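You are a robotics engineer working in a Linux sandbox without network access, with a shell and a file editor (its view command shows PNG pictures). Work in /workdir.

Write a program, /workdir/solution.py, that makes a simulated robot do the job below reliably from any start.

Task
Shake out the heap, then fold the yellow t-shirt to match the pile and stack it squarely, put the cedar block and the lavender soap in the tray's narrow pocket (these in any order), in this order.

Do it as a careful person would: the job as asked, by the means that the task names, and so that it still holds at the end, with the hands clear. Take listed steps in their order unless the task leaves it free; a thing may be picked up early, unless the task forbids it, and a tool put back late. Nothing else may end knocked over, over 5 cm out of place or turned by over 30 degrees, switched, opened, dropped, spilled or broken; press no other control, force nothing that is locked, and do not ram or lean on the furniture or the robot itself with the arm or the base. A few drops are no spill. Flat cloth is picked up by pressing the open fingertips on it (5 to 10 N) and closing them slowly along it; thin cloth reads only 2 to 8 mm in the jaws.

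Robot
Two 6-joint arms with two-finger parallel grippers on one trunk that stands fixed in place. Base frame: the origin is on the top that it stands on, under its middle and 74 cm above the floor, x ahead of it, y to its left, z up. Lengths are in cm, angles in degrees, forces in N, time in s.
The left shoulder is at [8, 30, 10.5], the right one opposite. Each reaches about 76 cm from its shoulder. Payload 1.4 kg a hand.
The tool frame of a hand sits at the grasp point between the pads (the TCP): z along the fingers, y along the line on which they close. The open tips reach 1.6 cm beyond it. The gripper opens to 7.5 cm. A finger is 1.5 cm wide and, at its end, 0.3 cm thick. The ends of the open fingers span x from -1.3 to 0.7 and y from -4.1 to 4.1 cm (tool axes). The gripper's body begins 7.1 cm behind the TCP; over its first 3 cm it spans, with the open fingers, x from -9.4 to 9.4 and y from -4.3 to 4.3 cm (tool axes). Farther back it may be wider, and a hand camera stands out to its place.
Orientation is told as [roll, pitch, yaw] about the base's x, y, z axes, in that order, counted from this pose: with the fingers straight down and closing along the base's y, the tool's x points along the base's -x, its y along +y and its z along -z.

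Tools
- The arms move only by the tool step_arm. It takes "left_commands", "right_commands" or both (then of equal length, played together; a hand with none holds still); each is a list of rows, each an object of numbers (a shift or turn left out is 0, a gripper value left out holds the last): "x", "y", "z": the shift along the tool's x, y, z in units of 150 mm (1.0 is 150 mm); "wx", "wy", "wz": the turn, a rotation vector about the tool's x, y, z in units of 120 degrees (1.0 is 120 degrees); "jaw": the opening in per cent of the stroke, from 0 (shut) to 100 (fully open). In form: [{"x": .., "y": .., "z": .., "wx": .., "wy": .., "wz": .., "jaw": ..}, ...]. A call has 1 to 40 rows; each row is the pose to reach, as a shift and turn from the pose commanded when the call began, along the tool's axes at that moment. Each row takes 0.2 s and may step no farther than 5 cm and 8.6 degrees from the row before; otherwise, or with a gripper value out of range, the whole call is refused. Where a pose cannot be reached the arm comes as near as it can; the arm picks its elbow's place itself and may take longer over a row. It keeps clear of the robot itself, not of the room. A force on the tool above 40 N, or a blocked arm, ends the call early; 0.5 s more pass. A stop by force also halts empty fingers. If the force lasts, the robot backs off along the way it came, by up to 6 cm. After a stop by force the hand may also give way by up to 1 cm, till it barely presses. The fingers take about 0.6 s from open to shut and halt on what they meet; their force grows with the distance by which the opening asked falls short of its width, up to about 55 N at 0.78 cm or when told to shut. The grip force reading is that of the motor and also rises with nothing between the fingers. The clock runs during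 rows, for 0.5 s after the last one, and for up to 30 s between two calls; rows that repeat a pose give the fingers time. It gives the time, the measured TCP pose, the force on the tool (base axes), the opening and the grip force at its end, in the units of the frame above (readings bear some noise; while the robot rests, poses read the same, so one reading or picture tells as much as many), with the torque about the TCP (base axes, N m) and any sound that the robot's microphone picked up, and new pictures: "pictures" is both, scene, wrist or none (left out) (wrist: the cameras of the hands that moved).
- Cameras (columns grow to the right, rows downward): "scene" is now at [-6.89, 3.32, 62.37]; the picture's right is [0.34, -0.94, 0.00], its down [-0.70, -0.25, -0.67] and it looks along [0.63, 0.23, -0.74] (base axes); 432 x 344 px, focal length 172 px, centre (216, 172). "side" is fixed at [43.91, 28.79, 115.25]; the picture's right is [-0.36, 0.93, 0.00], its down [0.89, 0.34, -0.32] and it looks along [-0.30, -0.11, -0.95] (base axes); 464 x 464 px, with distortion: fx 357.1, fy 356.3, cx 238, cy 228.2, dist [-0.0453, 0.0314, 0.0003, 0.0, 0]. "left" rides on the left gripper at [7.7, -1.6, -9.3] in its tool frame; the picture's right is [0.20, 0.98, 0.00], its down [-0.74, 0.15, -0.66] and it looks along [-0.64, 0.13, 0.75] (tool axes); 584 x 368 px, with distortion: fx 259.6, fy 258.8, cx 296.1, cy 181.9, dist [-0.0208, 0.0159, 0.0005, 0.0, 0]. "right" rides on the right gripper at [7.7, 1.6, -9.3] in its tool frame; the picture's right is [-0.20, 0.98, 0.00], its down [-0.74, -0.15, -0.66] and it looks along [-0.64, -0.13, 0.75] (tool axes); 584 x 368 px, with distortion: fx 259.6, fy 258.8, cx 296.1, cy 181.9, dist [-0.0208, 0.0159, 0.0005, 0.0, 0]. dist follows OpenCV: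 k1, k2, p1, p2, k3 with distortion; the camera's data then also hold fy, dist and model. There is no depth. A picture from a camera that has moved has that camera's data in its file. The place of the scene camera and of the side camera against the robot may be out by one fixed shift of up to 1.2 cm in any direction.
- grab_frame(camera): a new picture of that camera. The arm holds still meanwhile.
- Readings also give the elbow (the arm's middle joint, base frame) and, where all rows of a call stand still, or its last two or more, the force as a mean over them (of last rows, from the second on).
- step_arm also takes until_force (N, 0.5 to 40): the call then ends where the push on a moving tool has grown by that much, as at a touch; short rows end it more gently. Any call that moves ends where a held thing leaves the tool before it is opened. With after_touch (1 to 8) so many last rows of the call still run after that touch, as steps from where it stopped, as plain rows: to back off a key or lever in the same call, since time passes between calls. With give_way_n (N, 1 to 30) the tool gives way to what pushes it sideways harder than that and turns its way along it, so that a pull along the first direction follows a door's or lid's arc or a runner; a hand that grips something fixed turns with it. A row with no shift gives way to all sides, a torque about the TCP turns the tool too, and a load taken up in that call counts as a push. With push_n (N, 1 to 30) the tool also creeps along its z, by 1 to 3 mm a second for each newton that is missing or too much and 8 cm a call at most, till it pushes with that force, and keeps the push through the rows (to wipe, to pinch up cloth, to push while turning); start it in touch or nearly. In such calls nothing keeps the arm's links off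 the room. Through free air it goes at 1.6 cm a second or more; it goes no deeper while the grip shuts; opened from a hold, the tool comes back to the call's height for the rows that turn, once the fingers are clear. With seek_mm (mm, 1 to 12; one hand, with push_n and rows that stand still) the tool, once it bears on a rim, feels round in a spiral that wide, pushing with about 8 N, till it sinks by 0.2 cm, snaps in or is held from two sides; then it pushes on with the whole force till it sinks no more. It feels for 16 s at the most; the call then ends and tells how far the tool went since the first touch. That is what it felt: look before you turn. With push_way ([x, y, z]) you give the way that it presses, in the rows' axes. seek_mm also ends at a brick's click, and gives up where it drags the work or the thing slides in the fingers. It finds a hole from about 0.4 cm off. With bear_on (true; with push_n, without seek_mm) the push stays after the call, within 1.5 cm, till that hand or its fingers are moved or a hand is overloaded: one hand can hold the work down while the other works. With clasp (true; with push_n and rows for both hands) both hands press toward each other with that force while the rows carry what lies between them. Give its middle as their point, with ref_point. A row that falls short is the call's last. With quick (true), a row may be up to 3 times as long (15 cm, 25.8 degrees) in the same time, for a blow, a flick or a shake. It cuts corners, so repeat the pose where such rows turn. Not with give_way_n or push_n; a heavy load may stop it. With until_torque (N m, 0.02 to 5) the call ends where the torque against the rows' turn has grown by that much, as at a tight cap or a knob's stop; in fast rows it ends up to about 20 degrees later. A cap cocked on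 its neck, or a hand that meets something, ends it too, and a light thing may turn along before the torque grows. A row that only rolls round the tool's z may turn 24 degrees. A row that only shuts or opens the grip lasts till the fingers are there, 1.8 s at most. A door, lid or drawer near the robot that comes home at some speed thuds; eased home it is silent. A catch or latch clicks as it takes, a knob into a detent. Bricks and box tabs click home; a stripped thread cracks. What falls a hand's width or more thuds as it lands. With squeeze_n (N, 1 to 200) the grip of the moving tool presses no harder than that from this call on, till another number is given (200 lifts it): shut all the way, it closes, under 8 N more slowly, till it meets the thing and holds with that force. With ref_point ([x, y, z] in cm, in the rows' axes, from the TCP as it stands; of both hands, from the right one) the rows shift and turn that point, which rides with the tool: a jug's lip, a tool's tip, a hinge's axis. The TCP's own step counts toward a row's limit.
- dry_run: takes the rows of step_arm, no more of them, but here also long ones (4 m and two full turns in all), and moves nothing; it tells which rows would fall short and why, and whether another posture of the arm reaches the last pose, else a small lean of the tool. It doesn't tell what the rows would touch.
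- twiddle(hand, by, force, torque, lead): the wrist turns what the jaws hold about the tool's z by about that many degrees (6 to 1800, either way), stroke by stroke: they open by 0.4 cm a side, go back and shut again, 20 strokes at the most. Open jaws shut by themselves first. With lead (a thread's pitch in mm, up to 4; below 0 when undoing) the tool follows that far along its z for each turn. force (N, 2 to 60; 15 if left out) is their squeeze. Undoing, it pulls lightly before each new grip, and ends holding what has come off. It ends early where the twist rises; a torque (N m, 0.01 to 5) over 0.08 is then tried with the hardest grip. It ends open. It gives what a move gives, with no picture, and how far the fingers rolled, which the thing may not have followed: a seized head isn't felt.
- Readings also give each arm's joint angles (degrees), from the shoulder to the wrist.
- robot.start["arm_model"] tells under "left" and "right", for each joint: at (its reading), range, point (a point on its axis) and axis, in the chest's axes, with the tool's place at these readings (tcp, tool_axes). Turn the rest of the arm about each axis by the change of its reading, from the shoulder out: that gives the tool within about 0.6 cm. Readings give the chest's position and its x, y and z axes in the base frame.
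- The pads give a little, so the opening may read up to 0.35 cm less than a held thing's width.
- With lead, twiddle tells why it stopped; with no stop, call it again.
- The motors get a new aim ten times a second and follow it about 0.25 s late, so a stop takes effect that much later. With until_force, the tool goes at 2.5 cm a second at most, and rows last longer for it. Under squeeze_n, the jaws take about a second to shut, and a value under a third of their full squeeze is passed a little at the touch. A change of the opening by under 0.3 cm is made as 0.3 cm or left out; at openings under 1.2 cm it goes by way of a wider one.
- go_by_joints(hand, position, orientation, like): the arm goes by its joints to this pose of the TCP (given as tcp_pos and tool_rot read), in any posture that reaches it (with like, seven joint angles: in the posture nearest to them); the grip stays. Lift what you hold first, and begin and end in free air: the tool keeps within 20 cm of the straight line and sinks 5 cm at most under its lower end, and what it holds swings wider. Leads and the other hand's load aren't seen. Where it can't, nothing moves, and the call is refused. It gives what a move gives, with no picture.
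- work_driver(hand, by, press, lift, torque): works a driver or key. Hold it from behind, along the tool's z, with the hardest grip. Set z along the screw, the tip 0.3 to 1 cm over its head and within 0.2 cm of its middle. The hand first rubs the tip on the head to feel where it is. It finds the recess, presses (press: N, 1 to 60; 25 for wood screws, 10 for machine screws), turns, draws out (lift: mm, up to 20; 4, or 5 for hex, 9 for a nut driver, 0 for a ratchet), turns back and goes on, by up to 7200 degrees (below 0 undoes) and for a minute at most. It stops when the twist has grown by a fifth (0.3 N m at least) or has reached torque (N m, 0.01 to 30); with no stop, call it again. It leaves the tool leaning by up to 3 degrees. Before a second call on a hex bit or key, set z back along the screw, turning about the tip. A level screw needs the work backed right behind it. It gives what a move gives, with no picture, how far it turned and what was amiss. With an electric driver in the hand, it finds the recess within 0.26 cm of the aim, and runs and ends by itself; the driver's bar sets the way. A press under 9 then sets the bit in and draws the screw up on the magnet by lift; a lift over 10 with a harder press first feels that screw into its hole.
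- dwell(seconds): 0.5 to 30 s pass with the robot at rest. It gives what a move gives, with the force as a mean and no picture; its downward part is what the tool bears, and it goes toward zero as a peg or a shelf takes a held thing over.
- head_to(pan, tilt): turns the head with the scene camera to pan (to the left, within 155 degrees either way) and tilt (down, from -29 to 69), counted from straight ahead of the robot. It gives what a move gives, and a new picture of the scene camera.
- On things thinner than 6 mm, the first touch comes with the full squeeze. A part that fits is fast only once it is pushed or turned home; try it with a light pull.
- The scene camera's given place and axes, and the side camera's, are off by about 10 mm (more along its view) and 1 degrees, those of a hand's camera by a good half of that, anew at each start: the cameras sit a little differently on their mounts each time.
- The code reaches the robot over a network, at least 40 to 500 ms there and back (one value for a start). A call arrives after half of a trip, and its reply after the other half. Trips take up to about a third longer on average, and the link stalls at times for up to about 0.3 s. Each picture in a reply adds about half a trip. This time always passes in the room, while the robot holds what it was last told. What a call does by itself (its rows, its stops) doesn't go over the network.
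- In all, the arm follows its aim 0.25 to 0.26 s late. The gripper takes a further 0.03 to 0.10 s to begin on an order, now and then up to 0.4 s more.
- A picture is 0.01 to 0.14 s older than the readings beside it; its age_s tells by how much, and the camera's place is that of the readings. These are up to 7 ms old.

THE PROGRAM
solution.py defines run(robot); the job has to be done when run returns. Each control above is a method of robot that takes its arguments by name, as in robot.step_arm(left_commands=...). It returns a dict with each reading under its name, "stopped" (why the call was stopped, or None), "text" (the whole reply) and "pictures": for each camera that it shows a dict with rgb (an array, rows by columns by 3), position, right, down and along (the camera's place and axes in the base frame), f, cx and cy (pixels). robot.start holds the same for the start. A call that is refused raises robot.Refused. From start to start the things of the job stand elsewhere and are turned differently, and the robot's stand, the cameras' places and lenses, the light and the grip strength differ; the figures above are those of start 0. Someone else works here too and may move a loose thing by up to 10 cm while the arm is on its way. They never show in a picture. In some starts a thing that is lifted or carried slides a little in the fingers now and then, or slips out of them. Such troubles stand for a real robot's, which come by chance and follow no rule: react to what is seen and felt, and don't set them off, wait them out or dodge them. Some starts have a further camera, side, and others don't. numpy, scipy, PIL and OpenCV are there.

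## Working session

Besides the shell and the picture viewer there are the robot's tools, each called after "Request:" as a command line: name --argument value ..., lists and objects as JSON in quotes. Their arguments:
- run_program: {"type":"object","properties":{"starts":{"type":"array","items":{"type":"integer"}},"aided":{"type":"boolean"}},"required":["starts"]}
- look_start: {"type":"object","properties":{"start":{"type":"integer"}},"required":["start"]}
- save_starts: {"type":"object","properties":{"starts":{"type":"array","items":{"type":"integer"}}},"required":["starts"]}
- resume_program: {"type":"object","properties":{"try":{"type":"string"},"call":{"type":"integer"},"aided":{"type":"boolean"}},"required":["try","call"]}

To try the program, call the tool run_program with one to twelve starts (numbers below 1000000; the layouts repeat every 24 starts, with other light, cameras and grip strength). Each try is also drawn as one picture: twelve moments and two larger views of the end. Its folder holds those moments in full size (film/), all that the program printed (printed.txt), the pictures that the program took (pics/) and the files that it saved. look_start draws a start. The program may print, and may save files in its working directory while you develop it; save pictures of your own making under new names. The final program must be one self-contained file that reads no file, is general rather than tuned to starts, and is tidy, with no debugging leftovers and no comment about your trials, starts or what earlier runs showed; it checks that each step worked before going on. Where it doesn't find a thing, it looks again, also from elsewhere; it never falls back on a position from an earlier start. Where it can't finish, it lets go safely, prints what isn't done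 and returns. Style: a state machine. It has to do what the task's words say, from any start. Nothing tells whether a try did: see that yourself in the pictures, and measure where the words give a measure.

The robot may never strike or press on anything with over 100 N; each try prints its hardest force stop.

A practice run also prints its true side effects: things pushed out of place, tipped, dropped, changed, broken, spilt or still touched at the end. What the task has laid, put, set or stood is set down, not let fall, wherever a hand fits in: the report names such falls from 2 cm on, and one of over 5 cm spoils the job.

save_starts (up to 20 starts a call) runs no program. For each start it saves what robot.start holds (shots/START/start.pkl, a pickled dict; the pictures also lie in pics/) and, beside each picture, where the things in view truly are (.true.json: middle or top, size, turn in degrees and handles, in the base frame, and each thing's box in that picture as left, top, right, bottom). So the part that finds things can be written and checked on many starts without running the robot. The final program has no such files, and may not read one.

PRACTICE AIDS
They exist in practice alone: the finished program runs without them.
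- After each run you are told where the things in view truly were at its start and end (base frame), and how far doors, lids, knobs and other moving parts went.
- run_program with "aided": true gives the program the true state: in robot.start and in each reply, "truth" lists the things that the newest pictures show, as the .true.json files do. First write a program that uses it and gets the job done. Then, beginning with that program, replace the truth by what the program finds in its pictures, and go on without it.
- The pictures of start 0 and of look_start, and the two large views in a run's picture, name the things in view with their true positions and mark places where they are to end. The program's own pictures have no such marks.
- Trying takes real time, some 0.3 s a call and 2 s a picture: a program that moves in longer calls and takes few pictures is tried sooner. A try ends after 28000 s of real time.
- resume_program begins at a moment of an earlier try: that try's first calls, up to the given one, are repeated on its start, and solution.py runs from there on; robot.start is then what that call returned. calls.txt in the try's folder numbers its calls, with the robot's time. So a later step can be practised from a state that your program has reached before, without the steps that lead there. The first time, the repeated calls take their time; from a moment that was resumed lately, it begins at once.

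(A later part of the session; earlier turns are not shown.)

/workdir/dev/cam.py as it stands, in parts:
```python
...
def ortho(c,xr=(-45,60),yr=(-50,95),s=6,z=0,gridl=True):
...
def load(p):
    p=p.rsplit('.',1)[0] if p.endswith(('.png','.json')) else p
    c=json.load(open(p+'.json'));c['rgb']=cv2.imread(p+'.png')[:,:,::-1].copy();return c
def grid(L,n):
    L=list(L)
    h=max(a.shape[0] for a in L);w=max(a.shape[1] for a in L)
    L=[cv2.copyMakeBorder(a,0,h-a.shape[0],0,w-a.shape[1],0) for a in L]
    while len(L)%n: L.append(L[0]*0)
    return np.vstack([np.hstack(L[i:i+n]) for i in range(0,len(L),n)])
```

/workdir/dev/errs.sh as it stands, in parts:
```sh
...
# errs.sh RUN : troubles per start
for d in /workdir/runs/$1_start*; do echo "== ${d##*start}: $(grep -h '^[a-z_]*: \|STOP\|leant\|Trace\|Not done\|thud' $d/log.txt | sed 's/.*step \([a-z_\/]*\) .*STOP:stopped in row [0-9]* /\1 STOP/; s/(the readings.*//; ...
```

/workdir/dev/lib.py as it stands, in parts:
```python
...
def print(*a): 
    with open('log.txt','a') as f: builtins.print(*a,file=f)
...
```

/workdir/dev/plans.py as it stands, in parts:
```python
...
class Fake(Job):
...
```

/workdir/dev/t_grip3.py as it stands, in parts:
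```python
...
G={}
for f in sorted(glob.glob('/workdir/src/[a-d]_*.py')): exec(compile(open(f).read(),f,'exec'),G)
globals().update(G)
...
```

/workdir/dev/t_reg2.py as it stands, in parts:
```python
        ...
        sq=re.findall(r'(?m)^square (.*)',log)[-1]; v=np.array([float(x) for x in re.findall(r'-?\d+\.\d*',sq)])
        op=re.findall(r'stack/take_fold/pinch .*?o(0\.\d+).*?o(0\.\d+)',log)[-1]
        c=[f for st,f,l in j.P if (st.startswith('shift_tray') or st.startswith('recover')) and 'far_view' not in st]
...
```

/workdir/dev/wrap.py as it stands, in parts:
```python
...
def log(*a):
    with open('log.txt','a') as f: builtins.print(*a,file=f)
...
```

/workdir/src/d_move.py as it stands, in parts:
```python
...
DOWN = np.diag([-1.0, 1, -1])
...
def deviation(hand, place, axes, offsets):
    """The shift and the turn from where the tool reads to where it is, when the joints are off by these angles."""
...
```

View /workdir/out/a.png

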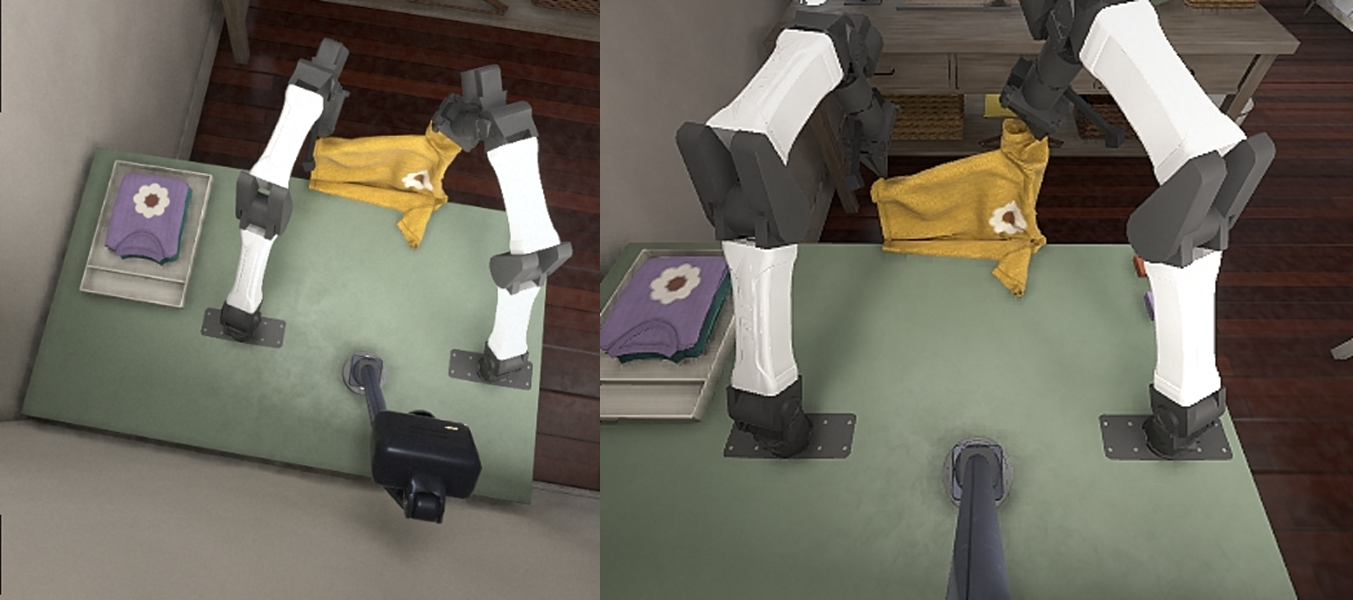

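```bash
cd /workdir/runs; for s in 571 554 541 540 547 530 534 533 532 536 539; do echo "== $s"; grep -E "^fold |take_fold/pinch" 051_start$s/log.txt | sed 's/ t=[0-9.]* real=[0-9]*//; s/step //; s/\/take_fold\/pinch//; s/\(\.[0-9][0-9]\)[0-9]*/\1/g' | grep -vE "o[34]\.[0-9]* g0.*o[345]\.[0-9]* g0" | cut -c1-170; done
```

```text
== 571
fold [26.49 -3.62] 19.85 -6.34 21.48 [0. 0.]
[108] draw_up | l [33.9,-5.8,2.4] [-14,22,10] F[3,-1,6] o0.55 g52 | r [15.8,-2.0,2.5] [-14,-28,32] F[0,-1,8] o0.0 g39
fold [26.55 -3.27] 18.99 -5.06 21.49 [0.   0.25]
[122] draw_up | l [33.8,-5.0,2.3] [-14,22,10] F[2,0,5] o0.51 g52 | r [15.4,-0.6,2.3] [-9,-28,31] F[-3,0,9] o0.0 g40
fold [26.62 -2.76 ] 19.07 -5.26 21.72 [0.  0.5]
[136] draw_up | l [33.6,-4.7,2.5] [-14,21,10] F[1,-1,3] o0.55 g52 | r [15.6,-1.3,2.2] [-12,-27,31] F[-2,-1,5] o0.0 g39
fold [26.44 -2.90] 19.17 -3.23 21.79 [0.  0.5]
[150] draw_up | l [33.3,-4.4,2.3] [-13,22,11] F[2,0,5] o0.55 g52 | r [15.7,-1.0,2.3] [-10,-29,31] F[-2,2,8] o0.16 g52
[151] draw_up | l [33.3,-4.4,2.3] [-13,22,11] F[-1,0,5] o0.55 g52 | r [15.7,-1.0,2.3] [-10,-29,31] F[-2,2,8] o0.16 g52
fold [28.59  -3.28] 18.25 0.35 19.49 [0. 0.]
[166] stack | l [35.0,-5.0,7.2] [-16,22,13] F[2,0,5] o0.74 g45 | r [18.6,-2.2,6.9] [-12,-28,27] F[-3,1,9] o0.0 g41
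fold [28.64 -3.15] 18.02 -1.35 19.62 [0.   0.25]
[179] stack | l [35.5,-4.9,6.9] [-16,22,11] F[5,-1,8] o0.66 g52 | r [19.0,-2.4,6.9] [-13,-28,26] F[-2,1,11] o0.27 g52
fold [28.78 -3.15] 18.01 -2.39 19.92 [0.  0.5]
[192] stack | l [35.5,-4.8,7.0] [-15,21,10] F[2,1,4] o0.66 g52 | r [18.9,-2.3,6.9] [-12,-28,24] F[-1,-1,7] o0.31 g52
== 554
fold [27.05 -2.80 ] 19.87 -8.74 21.68 [0. 0.]
[125] draw_up | l [35.1,-4.0,2.3] [-13,21,13] F[1,0,4] o0.24 g55 | r [17.9,-3.9,1.9] [-14,-28,21] F[-2,-1,8] o0.43 g55
[126] draw_up | l [35.1,-4.0,2.3] [-13,21,13] F[1,0,4] o0.24 g55 | r [17.9,-3.9,1.9] [-14,-28,21] F[-1,-1,9] o0.43 g55
[127] draw_up | l [35.1,-4.0,2.3] [-13,21,13] F[1,0,4] o0.24 g56 | r [17.9,-3.9,1.9] [-14,-28,21] F[-2,0,9] o0.43 g55
[128] draw_up | l [35.1,-4.0,2.3] [-14,21,13] F[2,0,4] o0.24 g55 | r [17.9,-3.9,1.9] [-14,-28,21] F[0,0,9] o0.43 g55
[129] draw_up | l [35.1,-4.0,2.3] [-14,21,13] F[0,-1,4] o0.24 g55 | r [17.9,-3.9,1.9] [-14,-28,21] F[-1,-1,8] o0.43 g55
[130] draw_up | l [35.1,-4.0,2.3] [-14,21,13] F[1,0,2] o0.24 g55 | r [17.9,-3.9,1.8] [-14,-28,21] F[-1,0,8] o0.43 g55
fold [26.98 -2.61] 19.73 -7.91 21.76 [0.25 0.  ]
[147] draw_up | l [34.9,-3.8,2.3] [-13,20,13] F[0,0,3] o0.29 g54 | r [17.9,-3.7,1.8] [-14,-28,21] F[-2,0,9] o0.34 g55
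[148] draw_up | l [34.9,-3.8,2.3] [-13,20,13] F[0,1,3] o0.29 g54 | r [17.9,-3.7,1.8] [-14,-28,21] F[-1,1,10] o0.34 g55
[149] draw_up | l [34.9,-3.8,2.3] [-13,20,13] F[1,-1,3] o0.29 g55 | r [17.9,-3.7,1.8] [-14,-28,21] F[-2,1,10] o0.34 g56
[150] draw_up | l [34.9,-3.8,2.3] [-13,20,13] F[1,0,3] o0.29 g54 | r [17.9,-3.7,1.8] [-14,-28,21] F[-1,0,9] o0.34 g55
[151] draw_up | l [34.9,-3.8,2.2] [-13,20,13] F[1,-1,3] o0.29 g54 | r [17.9,-3.7,1.8] [-14,-28,21] F[-1,-1,9] o0.34 g55
[152] draw_up | l [34.9,-3.7,2.2] [-13,20,14] F[2,0,4] o0.29 g54 | r [17.9,-3.7,1.8] [-14,-28,21] F[-2,0,9] o0.34 g56
fold [26.92 -2.35] 19.49 -8.50 22.06 [0.5 0. ]
[167] draw_up | l [34.7,-3.7,2.5] [-12,20,14] F[-2,2,2] o0.29 g55 | r [18.0,-3.2,1.8] [-14,-28,29] F[-2,0,8] o0.24 g54
fold [28.55  -4.84] 19.79 -7.64 19.58 [0. 0.]
[179] stack | l [36.5,-5.7,7.0] [-14,21,13] F[-4,4,2] o0.31 g55 | r [19.4,-6.8,6.2] [-16,-28,23] F[-3,-3,11] o0.31 g55
== 541
fold [27.88 -4.21] 18.86 -4.41 21.28 [0. 0.]
[85] draw_up | l [34.9,-5.9,2.8] [-14,22,11] F[3,-2,5] o0.52 g58 | r [18.8,-4.1,2.5] [-14,-28,25] F[-2,-1,11] o0.28 g58
fold [27.89 -3.92] 18.32 -5.36 20.87 [0.   0.25]
[98] draw_up | l [34.7,-5.8,2.7] [-15,22,11] F[2,0,6] o0.56 g58 | r [18.9,-3.1,2.3] [-11,-29,24] F[-3,1,11] o0.16 g58
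fold [27.96 -3.90] 18.06 -7.05 21.06 [0.  0.5]
[111] draw_up | l [34.5,-6.0,2.9] [-14,22,11] F[-2,1,3] o0.56 g58 | r [19.2,-4.2,2.5] [-14,-28,25] F[-1,0,10] o0.22 g58
fold [28.26 -1.30] 17.92 -4.82 20.26 [0. 0.]
[123] stack | l [35.2,-3.1,7.3] [-16,21,11] F[5,-2,7] o0.56 g58 | r [19.6,-2.0,7.0] [-15,-28,26] F[-1,0,12] o0.22 g58
fold [28.82 -1.28] 17.25 -6.74 20.33 [0.   0.25]
[136] stack | l [35.6,-3.6,7.1] [-16,22,11] F[4,-2,9] o0.54 g58 | r [20.2,-2.0,7.0] [-15,-28,25] F[-2,-1,13] o0.24 g58
fold [28.84 -1.40] 17.15 -6.88 20.13 [0.  0.5]
[149] stack | l [35.6,-3.2,7.3] [-14,22,11] F[4,-1,5] o0.52 g58 | r [20.0,-2.5,7.0] [-16,-28,26] F[-1,0,8] o0.2 g57
== 540
fold [28.37 -5.28] 18.34 -4.33 21.57 [0. 0.]
[72] draw_up | l [35.3,-6.4,2.9] [-15,22,10] F[1,-1,5] o0.51 g56 | r [18.8,-3.5,2.7] [-14,-28,22] F[-1,1,10] o0.42 g56
fold [28.45 -0.39] 17.80 -4.59 21.25 [0. 0.]
[84] stack | l [35.7,-1.8,7.1] [-16,21,10] F[2,0,8] o0.53 g56 | r [18.6,1.0,7.1] [-14,-28,23] F[-1,-1,9] o0.29 g56
fold [28.26 -0.40] 17.36 -4.71 20.81 [0.   0.25]
[97] stack | l [35.4,-1.8,7.1] [-16,21,10] F[5,-1,8] o0.54 g56 | r [18.4,0.2,6.9] [-16,-28,24] F[-2,-2,8] o0.26 g56
fold [28.18 -0.65] 17.06 -3.89 20.60 [0.  0.5]
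[110] stack | l [35.3,-1.6,7.2] [-15,21,11] F[4,0,5] o0.54 g56 | r [18.1,0.6,7.0] [-13,-28,22] F[-1,0,4] o0.3 g56
== 547
fold [26.21 -5.53] 19.31 -3.99 21.25 [0. 0.]
[106] draw_up | l [33.2,-7.7,2.8] [-15,22,9] F[3,-2,7] o0.54 g52 | r [15.6,-3.5,2.4] [-12,-28,24] F[-2,1,11] o0.29 g52
fold [26.58 -5.13] 18.41 -6.21 21.30 [0.   0.25]
[119] draw_up | l [33.3,-7.4,2.7] [-16,22,9] F[0,1,4] o0.49 g52 | r [16.8,-3.4,2.5] [-13,-28,25] F[-2,1,13] o0.52 g52
fold [27.97 -0.92] 18.67 -6.54 20.69 [0. 0.]
[131] stack | l [34.8,-3.2,7.0] [-16,21,9] F[3,-2,6] o0.54 g52 | r [18.3,-0.1,7.1] [-16,-28,26] F[-1,-2,9] o0.52 g52
== 530
fold [26.26  -4.90] 19.93 -5.90 21.35 [0. 0.]
[109] draw_up | l [34.3,-5.8,2.4] [-14,21,14] F[0,0,4] o0.73 g9 | r [17.5,-6.4,1.8] [-15,-29,22] F[-2,-2,11] o0.51 g55
[110] draw_up | l [34.1,-5.6,3.3] [-12,22,14] F[-3,2,-1] o0.7 g9
fold [27.29 -1.28] 19.18 -4.93 20.63 [0. 0.]
[122] stack | l [35.2,-2.4,7.1] [-15,21,14] F[2,0,5] o0.59 g55 | r [18.6,-3.7,6.2] [-16,-28,22] F[-2,-3,10] o0.44 g55
== 534
fold [27.44 -4.13] 18.30 -1.18 21.51 [0. 0.]
[95] draw_up | l [34.6,-4.6,2.8] [-15,21,8] F[-1,1,4] o0.54 g56 | r [19.5,-5.4,2.4] [-15,-29,25] F[-2,-2,12] o0.38 g56
fold [28.28 -1.59] 18.07 -6.96 21.13 [0. 0.]
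[107] stack | l [35.5,-2.8,7.3] [-15,21,7] F[4,-1,7] o0.58 g57 | r [20.1,-2.8,7.0] [-16,-28,24] F[-2,-2,11] o0.45 g56
== 533
fold [27.49 -5.84] 18.90 -5.07 21.53 [0. 0.]
[107] draw_up | l [35.1,-6.8,2.2] [-14,22,11] F[0,0,3] o0.65 g14 | r [20.1,-7.3,1.9] [-15,-30,26] F[-1,0,11] o0.68 g24
[108] draw_up | l [34.8,-6.6,3.2] [-12,22,11] F[-2,2,0] o0.65 g15 | r [19.6,-7.7,2.2] [-14,-28,25] F[0,-1,-1] o0.65 g23
fold [28.53 -1.24] 18.35 -2.18 20.09 [0. 0.]
[120] stack | l [36.2,-1.8,6.7] [-15,21,12] F[3,-1,6] o0.51 g57 | r [21.3,-3.9,6.6] [-16,-29,26] F[-2,-2,10] o0.54 g57
== 532
fold [27.75 -4.72] 18.79 -1.87 21.26 [0. 0.]
[86] draw_up | l [35.2,-5.3,3.0] [-14,22,12] F[-1,0,4] o0.61 g55 | r [18.9,-5.0,2.4] [-14,-29,20] F[-2,1,12] o0.54 g55
fold [28.36 -0.68] 17.77 -5.89 21.04 [0. 0.]
[98] stack | l [35.9,-2.2,7.5] [-16,21,11] F[3,-2,6] o0.61 g55 | r [19.7,-1.1,7.0] [-15,-28,19] F[-2,0,11] o0.48 g55
== 536
fold [28.47 -5.67] 18.34 -3.52 21.25 [0. 0.]
[87] draw_up | l [35.3,-7.6,2.8] [-15,22,10] F[3,-2,5] o0.54 g50 | r [20.9,-6.8,2.2] [-14,-29,21] F[-1,-1,10] o0.58 g50
fold [27.52  0.70] 17.52 -2.84 20.97 [0. 0.]
[99] stack | l [34.1,-1.2,7.2] [-16,22,10] F[0,1,6] o0.58 g50 | r [19.8,-1.6,6.8] [-16,-28,23] F[-2,0,10] o0.54 g50
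== 539
fold [27.76 -4.93] 18.27 -1.40 20.90 [0. 0.]
[86] draw_up | l [35.2,-5.0,2.8] [-14,21,12] F[-3,2,4] o0.54 g51 | r [20.7,-6.7,2.3] [-15,-29,26] F[-2,-1,12] o0.54 g51
fold [27.73 -0.79] 18.30 -4.05 20.71 [0. 0.]
[98] stack | l [35.6,-1.5,7.3] [-16,21,10] F[3,0,6] o0.54 g50 | r [20.5,-2.8,6.9] [-16,-28,25] F[-2,0,12] o0.31 g51
```

```bash
cd /workdir/dev; cat t_reg.py; echo ------; cat t_reg2.py; echo -----; cat t_geo.py
```

```text
"""t_reg.py RUN.. : shift of the hem corners against the neck (+ = far) after each step, counted from a perfect fold"""
from plans import *
import ast
def tr(l):
    t=ast.literal_eval(l.strip()); return np.array(t[0]),np.array(t[2])
T=[]
for d in sorted(sum([glob.glob('/workdir/runs/%s_start*'%r) for r in sys.argv[1:]],[])):
    rs=d.split('/')[-1].replace('_start','_')
    try:
        j=Fake(rs); j.pick('draw_out'); C,N=tr(j.truth); plan,mask=j.shirt(1.0)
        P=plan.points(mask)
        near, far = side_line(P, vec(-1, 0), (-14, 16))[0], side_line(P, vec(1, 0), (-16, 14))[0]
        out=unit(far-near); al=left_of(out); a=P@al; c=P@out; lo,hi=np.quantile(a,(.002,.998))
        sd=lambda l,h: np.quantile(c[(a>l)&(a<h)],(.005,.995))
        s1,s3=sd(lo+5,lo+12),sd(hi-5,hi); n0=N[:2]@out-s1.mean(); h0=C[:2,:2]@out-s3.mean()
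        log=open(d+'/log.txt').read(); row=[]
        m=re.findall(r'(?m)^near \[([^\]]*)\] \[([^\]]*)\]',log)[-1]; tray,mid=[np.array(x.split(),float) for x in m]; ax=heading(tray[2]+90)
        for st,o in (('fold_half',out),('shift_tray',ax),('stack',ax)):
            j.pick(st); C,N=tr(j.truth); row+=list((C[:2,:2]@o-h0)-(N[:2]@o-n0))
            if st!='fold_half': row+=[(N[:2]-mid)@o-n0]
        sq=re.findall(r'(?m)^square (.*)',log)[-1]; v=[float(x) for x in re.findall(r'-?\d+\.\d*',sq)]
        op=re.findall(r'stack/take_fold/pinch .*?o(0\.\d+).*?o(0\.\d+)',log)[-1]
    except Exception as e: print(rs,'x',repr(e)[:50]); continue
    row+=[np.ptp(s1),np.ptp(s3),n0]+v[4:10]; T.append(row)
    F='half %4.1f %4.1f | up %4.1f %4.1f top %4.1f | roll %4.1f %4.1f top %4.1f | w %4.1f %4.1f neck %4.1f | sides %5.1f %4.1f, %5.1f %4.1f, %5.1f %4.1f'
    print(rs,F%tuple(row),*op)
T=np.array(T); print('median ',F%tuple(np.median(T,0))); print('sd     ',F%tuple(T.std(0)))
------
"""what predicts the skew of the roll-over"""
from plans import *
import pickle
T=[];names=[]
for d in sorted(sum([glob.glob('/workdir/runs/%s_start*'%r) for r in sys.argv[1:]],[])):
    rs=d.split('/')[-1].replace('_start','_')
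    try:
        j=Fake(rs); log=open(d+'/log.txt').read()
        m=re.findall(r'(?m)^near \[([^\]]*)\] \[([^\]]*)\]',log)[-1]; tray,mid=[np.array(x.split(),float) for x in m]; ax=heading(tray[2]+90); al=heading(tray[2])
        sq=re.findall(r'(?m)^square (.*)',log)[-1]; v=np.array([float(x) for x in re.findall(r'-?\d+\.\d*',sq)])
        op=re.findall(r'stack/take_fold/pinch .*?o(0\.\d+).*?o(0\.\d+)',log)[-1]
        c=[f for st,f,l in j.P if (st.startswith('shift_tray') or st.startswith('recover')) and 'far_view' not in st]
        k=[i for i,(st,f,l) in enumerate(j.P) if st.startswith('stack')][-1]; j.pic=load(j.P[k-1][1])
        P=j.cloth(PILE_TOP+1.5); x,y=P.mean(0)
        fold=side_line(P,vec(0,1),-x+vec(-7,7))[0]; far,near=(side_line(P,vec(w,0),w*y+vec(-7,7))[0] for w in (1,-1))
        Q=(P-mid)@np.array([al,ax]).T; e=lambda lo,hi:np.quantile(Q[(Q[:,0]>lo)&(Q[:,0]<hi),1],(.005,.995)); a0,a1=np.quantile(Q[:,0],(.003,.997))
        t=tray[2]+90; er=[np.array(x.split(),float) for x in re.findall(r'errors \w+ \d \[([^\]]*)\]',log)]
        T.append([v[4:6].mean(),v[8:10].mean(),float(op[0]),float(op[1]),bearing(fold)-90-t,bearing(far)-t,bearing(-near)-t,e(a0+1,a0+5).mean(),e(a1-8,a1-4).mean(),np.ptp(e(a0+1,a0+5)),er[0][3],er[0][4],er[1][3],er[1][4]]); names.append(rs)
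    except Exception as ex: continue
T=np.array(T); H='collar foldend oL oR foldskew far near midfold midloose width Lbend Laside Rbend Raside'.split(); print(' '*7,*['%6s'%h[:6] for h in H])
for i in np.argsort(T[:,0]): print(names[i],*['%6.2f'%x for x in T[i]])
print('mean   ',*['%6.2f'%x for x in T.mean(0)]); print('r      ',*['%6.2f'%x for x in np.corrcoef(T.T)[0]])
pickle.dump((names,T),open('/tmp/reg.pkl','wb'))
-----
from plans import *
import ast
def tr(l):
    t=ast.literal_eval(l.strip()); return np.array(t[0]),np.array(t[2])
for d in sorted(sum([glob.glob('/workdir/runs/%s_start*'%r) for r in sys.argv[1:]],[])):
    rs=d.split('/')[-1].replace('_start','_')
    try:
        j=Fake(rs); j.pick('spread'); C,_=tr(j.truth); hw=np.linalg.norm(C[0]-C[1])
        j.pick('draw_out'); C,N=tr(j.truth); plan,mask=j.shirt(1.0)
    except Exception as e: print(rs,'x'); continue
    P=plan.points(mask)
    near, far = side_line(P, vec(-1, 0), (-14, 16))[0], side_line(P, vec(1, 0), (-16, 14))[0]
    out=unit(far-near); al=left_of(out); a=P@al; c=P@out; lo,hi=np.quantile(a,(.002,.998))
    sd=lambda l,h: np.quantile(c[(a>l)&(a<h)],(.005,.995))
    s1,s2,s3=sd(lo+5,lo+12),sd(lo+18,lo+24),sd(hi-5,hi)
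    print(rs,'front %.0f hem %.1f | len %.1f widths %.1f %.1f %.1f | neck off %.1f | hem flaps near %.1f far %.1f'%(j.front,hw,hi-lo,np.ptp(s1),np.ptp(s2),np.ptp(s3),N[:2]@out-s1.mean(),C[0,:2]@out-s3[0],s3[1]-C[1,:2]@out))
```

```bash
cd /workdir/dev; cat > t_pinch.py <<'E'
"""what predicts thin fold pinches"""
import sys,glob,re,numpy as np
G={}
for f in sorted(glob.glob('/workdir/src/[a-d]_*.py')): exec(compile(open(f).read(),f,'exec'),G)
globals().update(G)
T={'l':[],'r':[]};N=[]
for d in sorted(sum([glob.glob('/workdir/runs/%s_start*'%r) for r in sys.argv[1:]],[])):
    try: log=open(d+'/log.txt').read()
    except: continue
    er={m[0][0]:np.array(m[1].split(),float) for m in re.findall(r'errors (\w+) \d \[([^\]]*)\]',log)}
    if len(er)<2: continue
    for st in('draw_up','stack'):
        m=re.search(r'\] step %s/take_fold/pinch t=\S+ real=\d+ \| l \[(.*?)\] \[(.*?)\] F\[(.*?)\] o(0\.\d+) g(\d+) \| r \[(.*?)\] \[(.*?)\] F\[(.*?)\] o(0\.\d+) g(\d+)'%st,log)
        if not m: continue
        N.append(d[-12:].replace('start','')+' '+st[:2])
        for k,(h,hand) in enumerate((('l','left'),('r','right'))):
            p,r,F,o,g=m.groups()[5*k:5*k+5]; p,r,F=[np.array(x.split(','),float) for x in(p,r,F)]
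            ax=Rotation.from_euler('xyz',r,degrees=True).as_matrix()@DOWN
            sh,tu=deviation(hand,p,ax,er[h][:6]); t=Rotation.from_matrix(tu@ax@DOWN).as_euler('xyz',degrees=True)
            T[h].append([float(o),t[0],t[0]-r[0],t[1]-r[1],*sh,p[2]+sh[2]-(4.7 if st=='stack' else 0),F[2],float(g)])
H='open roll droll dpitch dx dy dz z Fz g'.split()
for h in 'rl':
    A=np.array(T[h]); print(h,len(A),' '*6,*['%6s'%x for x in H])
    o=np.argsort(A[:,0])
    for i in o[:14]: print(N[i],*['%6.2f'%x for x in A[i]])
    for q in np.array_split(o,5): print('quint     ',*['%6.2f'%x for x in A[q].mean(0)])
    print('sd        ',*['%6.2f'%x for x in A.std(0)]); print('r         ',*['%6.2f'%x for x in np.corrcoef(A.T)[0]])
E
python3 t_pinch.py 046 048 050 051
```

```text
r 90          open   roll  droll dpitch     dx     dy     dz      z     Fz      g
050_533 dr   0.00  -7.55   3.45  -2.47  -0.65   1.16  -0.47   1.33   8.00  42.00
050_529 st   0.00  -9.38   0.62  -0.38  -0.84   1.14  -0.49   0.71   6.00  34.00
048_513 st   0.00 -10.17   1.83  -0.90  -0.76   0.99  -0.50   0.00   0.00  45.00
051_571 dr   0.00 -17.00  -3.00   2.81   1.76  -2.11  -1.26   1.24   8.00  39.00
051_571 st   0.00 -14.94  -2.94   2.99   1.55  -2.06  -1.34   0.86   9.00  41.00
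048_506 dr   0.17 -13.29  -0.29  -3.37   0.09   0.94  -0.39   1.21  11.00  55.00
050_506 dr   0.17 -13.38  -0.38  -3.36   0.06   0.85  -0.38   1.22  11.00  56.00
046_463 st   0.19 -17.69   0.31   3.20   0.22  -0.85  -1.16   1.34  10.00  51.00
046_445 dr   0.20 -11.14  -0.14   0.99   0.46  -0.64  -0.98   1.12   6.00  58.00
051_541 st   0.22 -14.99   0.01   0.74   0.47  -0.62  -0.96   1.34  12.00  58.00
051_541 dr   0.28 -13.98   0.02   0.73   0.45  -0.64  -0.93   1.57  11.00  58.00
048_519 st   0.28 -13.51   1.49  -2.90  -0.19   0.77  -0.53   1.17   9.00  59.00
051_540 st   0.29 -18.35  -4.35   4.69   1.74  -2.51  -1.34   1.06   9.00  56.00
051_547 dr   0.29 -15.17  -3.17   1.88   1.56  -2.09  -1.13   1.27  11.00  52.00
quint        0.19 -13.61  -0.05  -0.01   0.24  -0.16  -0.79   1.15   9.17  51.28
quint        0.35 -15.88  -0.16  -0.74   0.15   0.07  -0.71   1.31  10.56  54.28
quint        0.43 -15.96  -0.63   0.38   0.27  -0.29  -0.79   1.41  10.78  53.94
quint        0.51 -16.18  -0.52   0.38   0.21  -0.17  -0.75   1.46  10.44  54.78
quint        0.61 -15.45  -0.56   0.18   0.27  -0.21  -0.74   1.46  10.78  46.44
sd           0.16   2.76   2.36   2.19   0.77   1.11   0.27   0.24   1.91   8.01
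r            1.00  -0.26  -0.05   0.05  -0.02  -0.01   0.07   0.57   0.41  -0.14
l 90          open   roll  droll dpitch     dx     dy     dz      z     Fz      g
048_523 dr   0.14 -20.96   2.04   2.96   0.50   0.69  -1.12   1.08   7.00  41.00
051_554 dr   0.24 -14.25  -1.25  -2.81  -0.28  -0.33  -1.33   0.97   4.00  55.00
048_513 st   0.25 -11.86   2.14   3.05   0.40   0.36  -0.72   1.28   5.00  59.00
051_554 st   0.31 -15.22  -1.22  -2.87  -0.26  -0.37  -1.38   0.92   2.00  55.00
050_533 dr   0.35 -15.60  -2.60  -0.57  -0.12  -0.19  -0.87   1.23   3.00  57.00
046_432 dr   0.43 -12.76   3.24   4.62   0.71   1.27  -0.99   1.21   5.00   7.00
046_432 st   0.43 -12.35   2.65   4.84   0.67   1.11  -0.75   0.95   4.00  55.00
048_513 dr   0.48 -13.11   1.89   3.33   0.38   0.49  -0.91   1.49   6.00  58.00
050_519 dr   0.48 -12.96   2.04   2.41   0.19   0.80  -1.15   1.75   3.00  58.00
048_520 st   0.48 -13.22   2.78   3.21   0.35   0.53  -0.82   1.18   5.00  51.00
048_497 dr   0.48 -11.38   4.62   3.91   0.69   0.82  -1.01   1.19   3.00  60.00
050_531 dr   0.49 -14.95  -0.95  -0.55  -0.37  -0.56  -0.97   1.43   5.00  53.00
048_494 dr   0.49 -14.07  -0.07  -2.38  -0.17  -0.52  -1.32   1.58   5.00  54.00
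048_506 st   0.50 -15.51  -1.51  -2.78  -0.14  -0.34  -1.28   0.92   6.00  55.00
quint        0.42 -14.15   1.02   1.08   0.19   0.27  -1.05   1.24   4.89  51.83
quint        0.52 -14.28   0.39  -0.38   0.10   0.08  -1.16   1.41   5.22  55.72
quint        0.54 -14.61   0.83   0.61   0.13   0.19  -1.09   1.41   5.17  52.94
quint        0.57 -14.63   0.53   0.40   0.12   0.13  -1.06   1.34   5.28  54.33
quint        0.63 -14.79   0.27  -0.13   0.12   0.11  -1.13   1.39   5.28  48.06
sd           0.09   2.22   2.12   2.34   0.33   0.54   0.19   0.20   1.29   8.72
r            1.00   0.02  -0.08  -0.13  -0.07  -0.09  -0.08   0.26   0.09  -0.14
```

```bash
cd /workdir/dev; cat >> t_pinch.py <<'E'
A=np.array(T['r']); print('by dy')
for i in np.argsort(A[:,5])[:16]: print(N[i],*['%6.2f'%x for x in A[i]])
E
python3 t_pinch.py 046 048 050 051 | sed -n '/by dy/,$p'; grep errors ../runs/051_start{571,547,540,541}/log.txt; ls ../runs/051_start571/pics | grep png | tr '\n' ' ' | cut -c1-900; cat harness.py 2>/dev/null | head -80; ls
```

```text
by dy
048_492 dr   0.55 -18.18  -4.18   4.74   1.45  -2.51  -1.25   1.35  10.00  56.00
051_540 st   0.29 -18.35  -4.35   4.69   1.74  -2.51  -1.34   1.06   9.00  56.00
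051_540 dr   0.42 -18.16  -4.16   4.73   1.61  -2.48  -1.31   1.39  10.00  56.00
048_492 st   0.42 -19.46  -4.46   4.56   1.54  -2.48  -1.21   1.19  10.00  56.00
046_475 dr   0.50 -22.58  -3.58   1.85   1.70  -2.19  -0.88   1.52   6.00  52.00
048_523 dr   0.34 -15.62  -3.62   1.98   1.42  -2.14  -0.99   1.21  12.00  52.00
050_523 dr   0.37 -16.85  -2.85   2.32   1.49  -2.11  -1.20   1.40  11.00  52.00
051_571 dr   0.00 -17.00  -3.00   2.81   1.76  -2.11  -1.26   1.24   8.00  39.00
046_475 st   0.43 -23.46  -3.46   2.15   1.50  -2.09  -1.04   1.16   8.00  52.00
051_547 dr   0.29 -15.17  -3.17   1.88   1.56  -2.09  -1.13   1.27  11.00  52.00
050_523 st   0.37 -17.86  -2.86   2.38   1.49  -2.09  -1.25   1.15  10.00  52.00
051_571 st   0.00 -14.94  -2.94   2.99   1.55  -2.06  -1.34   0.86   9.00  41.00
050_547 dr   0.68 -18.79  -2.79   1.85   1.59  -2.02  -1.08   1.42  10.00  38.00
051_547 st   0.52 -19.02  -3.02   2.04   1.48  -2.01  -1.15   1.25   9.00  52.00
050_547 st   0.61 -19.93  -2.93   1.82   1.48  -1.97  -1.10   1.30  11.00  52.00
048_524 st   0.36 -17.21  -6.21   1.53   1.35  -1.04  -0.79   1.11   8.00  50.00
../runs/051_start571/log.txt:errors left 4 [ 0.4  0.5 -0.   3.3 -0.1  2.3  0.2  0.3  0.1 -0.2  0.1  0. ]
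../runs/051_start571/log.txt:errors right 4 [-0.2  0.2  0.   5.2  0.2  2.9  0.1  0.2 -0.2 -0.1  0.1  0.1]
../runs/051_start547/log.txt:errors left 4 [ 0.4  0.5 -0.1  3.4 -0.1  1.6  0.1  0.6 -0.1 -0.3  0.   0. ]
../runs/051_start547/log.txt:errors right 4 [ 0.1  0.4  0.2  4.7 -0.1  3.6  0.3  0.3  0.5 -0.3  0.  -0. ]
../runs/051_start540/log.txt:errors left 4 [ 0.4  0.3  0.  -0.4  0.3  2.9  0.1  0.3 -0.5 -0.2  0.   0. ]
../runs/051_start540/log.txt:errors right 4 [-0.5  0.2  0.1  5.8  1.4  0.3  0.3  0.1 -0.4 -0.1  0.3  0.1]
../runs/051_start541/log.txt:errors left 4 [-0.1  0.4  0.   2.8  1.   3.1  0.1  0.  -0.8 -0.   0.1  0.1]
../runs/051_start541/log.txt:errors right 4 [-0.3  0.4 -0.   1.6  0.3  2.9  0.2  0.6  1.3 -0.3  0.   0. ]
000_left.png 000_right.png 000_scene.png 000_side.png 004_scene.png 005_left.png 006_left.png 008_left.png 009_left.png 011_scene.png 012_side.png 013_right.png 014_right.png 016_right.png 017_right.png 019_scene.png 020_side.png 022_scene.png 028_scene.png 030_scene.png 038_scene.png 039_scene.png 044_scene.png 045_side.png 067_scene.png 068_side.png 076_scene.png 077_side.png 079_scene.png 080_side.png 085_scene.png 086_side.png 090_scene.png 091_side.png 095_scene.png 096_side.png 099_scene.png 100_side.png 108_scene.png 109_side.png 111_scene.png 112_side.png 119_scene.png 120_side.png 121_scene.png 122_side.png 136_scene.png 137_side.png 151_scene.png 152_side.png 166_scene.png 167_side.png 173_scene.png 174_side.png 176_scene.png 177_side.png 183_scene.png 184_side.png 197_scene.png 198_side.png 211_scene.png 212_side.png 217_scene.png 218_side.png 227_scene.png 228_side.png 229_sc
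G.py
__pycache__
body.py
build.py
bulk.py
cam.py
e_job_015.py
e_job_019.py
e_job_024.py
e_job_028.py
e_job_031.py
e_job_032.py
e_job_035.py
e_job_038.py
e_job_040.py
e_job_044.py
e_job_048.py
ed.py
errs.sh
exp009.py
exp017.py
exp019.py
exp_hand.py
exp_views.py
final.py
gapcheck.py
holes.pkl
kin.py
lg.sh
lib.py
limit.py
mock.py
mock2.py
mot.py
orth.py
ov.py
pics.py
plans.py
probe_base.py
probe_near.py
probe_sol.py
rec.pkl
sheet.py
shut.sh
sights.pkl
sol_048.py
sol_050.py
sol_051.py
states.py
strip.py
stub_main.py
t_cal.py
t_cal2.py
t_cal3.py
t_cal4.py
t_cal5.py
t_cal6.py
t_cal7.py
t_cal8.py
t_cal9.py
t_chk.py
t_chk2.py
t_fit.py
t_fold.py
t_fold2.py
t_gap.py
t_geo.py
t_grip.py
t_grip2.py
t_grip3.py
t_hand.py
t_heap.py
t_hold.py
t_lax.py
t_lax2.py
t_map.py
t_map2.py
t_map3.py
t_opt.py
t_opt2.py
t_opt3.py
t_opt4.py
t_opt5.py
t_pinch.py
t_pk.py
t_probe.py
t_probe2.py
t_pull.py
t_reg.py
t_reg2.py
t_s1.py
t_small.py
t_tip.py
t_tips.py
t_tray.py
t_two.py
t_views.py
t_wrist.py
timeline.py
variants.py
wrap.py
zoom.py
```

```bash
cd /workdir/dev; cat > t_corner.py <<'E'
"""t_corner.py RUN_START:pic,pic ... -> out/a.png: packet's fold end in side + scene pictures"""
import sys
from cam import *
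L=[]
for a in sys.argv[1:]:
    rs,ps=a.split(':'); r,s=rs.split('_')
    for p in ps.split(','):
        im=ortho(load(f'/workdir/runs/{r}_start{s}/pics/{p}_side.png'),xr=(12,42),yr=(-28,4),s=10,gridl=False); cv2.putText(im,s+' '+p,(3,14),0,.5,(0,255,255),1); L.append(im)
cv2.imwrite('/workdir/out/a.png',grid(L,4))
E
for s in 541 554 547; do grep -n "side\|draw_up" ../runs/051_start$s/calls.txt | head -0; ls ../runs/051_start$s/pics | grep side.png | tr '\n' ' ' | sed 's/_side.png//g'; echo; done; python3 - <<'E'
from plans import *
for rs in ('051_571','051_541','051_554','051_547'):
    j=Fake(rs); print(rs,[(st,f[-13:-10]) for st,f,l in j.P if st.split('/')[0] in('fetch_tray','recover','draw_up')])
E
```

```text
000 012 020 043 052 059 062 067 072 076 084 087 095 097 111 125 130 137 151 165 171 180 182 184 187 193 196 198 201 208 211 217 220 222 225 232 235 
000 011 019 064 087 094 097 103 109 115 119 128 131 139 141 162 185 191 198 204 208 218 220 222 225 231 234 236 239 246 249 261 264 270 273 275 278 285 288 
000 012 020 045 068 075 078 084 089 094 098 108 111 119 121 135 140 147 153 157 167 169 171 174 180 183 185 188 195 198 200 203 205 213 216 218 221 223 231 234 240 243 245 248 255 258 
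051_571 [('fetch_tray/find_tray/far_view/look', '111'), ('fetch_tray/aside', '119'), ('draw_up/find_tray/view/look', '121'), ('recover/retreat', '136'), ('recover/retreat', '151'), ('recover/retreat', '166'), ('draw_up/aside', '173'), ('draw_up/aside', '176'), ('recover/retreat', '197'), ('recover/retreat', '211')]
051_541 [('fetch_tray/find_tray/far_view/look', '086'), ('fetch_tray/aside', '094'), ('draw_up/find_tray/view/look', '096'), ('recover/retreat', '110'), ('recover/retreat', '124'), ('draw_up/aside', '129'), ('recover/retreat', '150'), ('recover/retreat', '164')]
051_554 [('fetch_tray/find_tray/far_view/look', '130'), ('fetch_tray/aside', '138'), ('draw_up/find_tray/view/look', '140'), ('recover/retreat', '161'), ('recover/retreat', '184'), ('draw_up/aside', '190'), ('recover/retreat', '260')]
051_547 [('fetch_tray/find_tray/far_view/look', '110'), ('fetch_tray/aside', '118'), ('draw_up/find_tray/view/look', '120'), ('recover/retreat', '134'), ('draw_up/aside', '139')]
```

```bash
cd /workdir/dev; python3 t_corner.py 051_571:122,137,152,167 051_541:097,111,125 051_547:121 051_554:141,162,185 051_547:135
```

```text
(no output)
```

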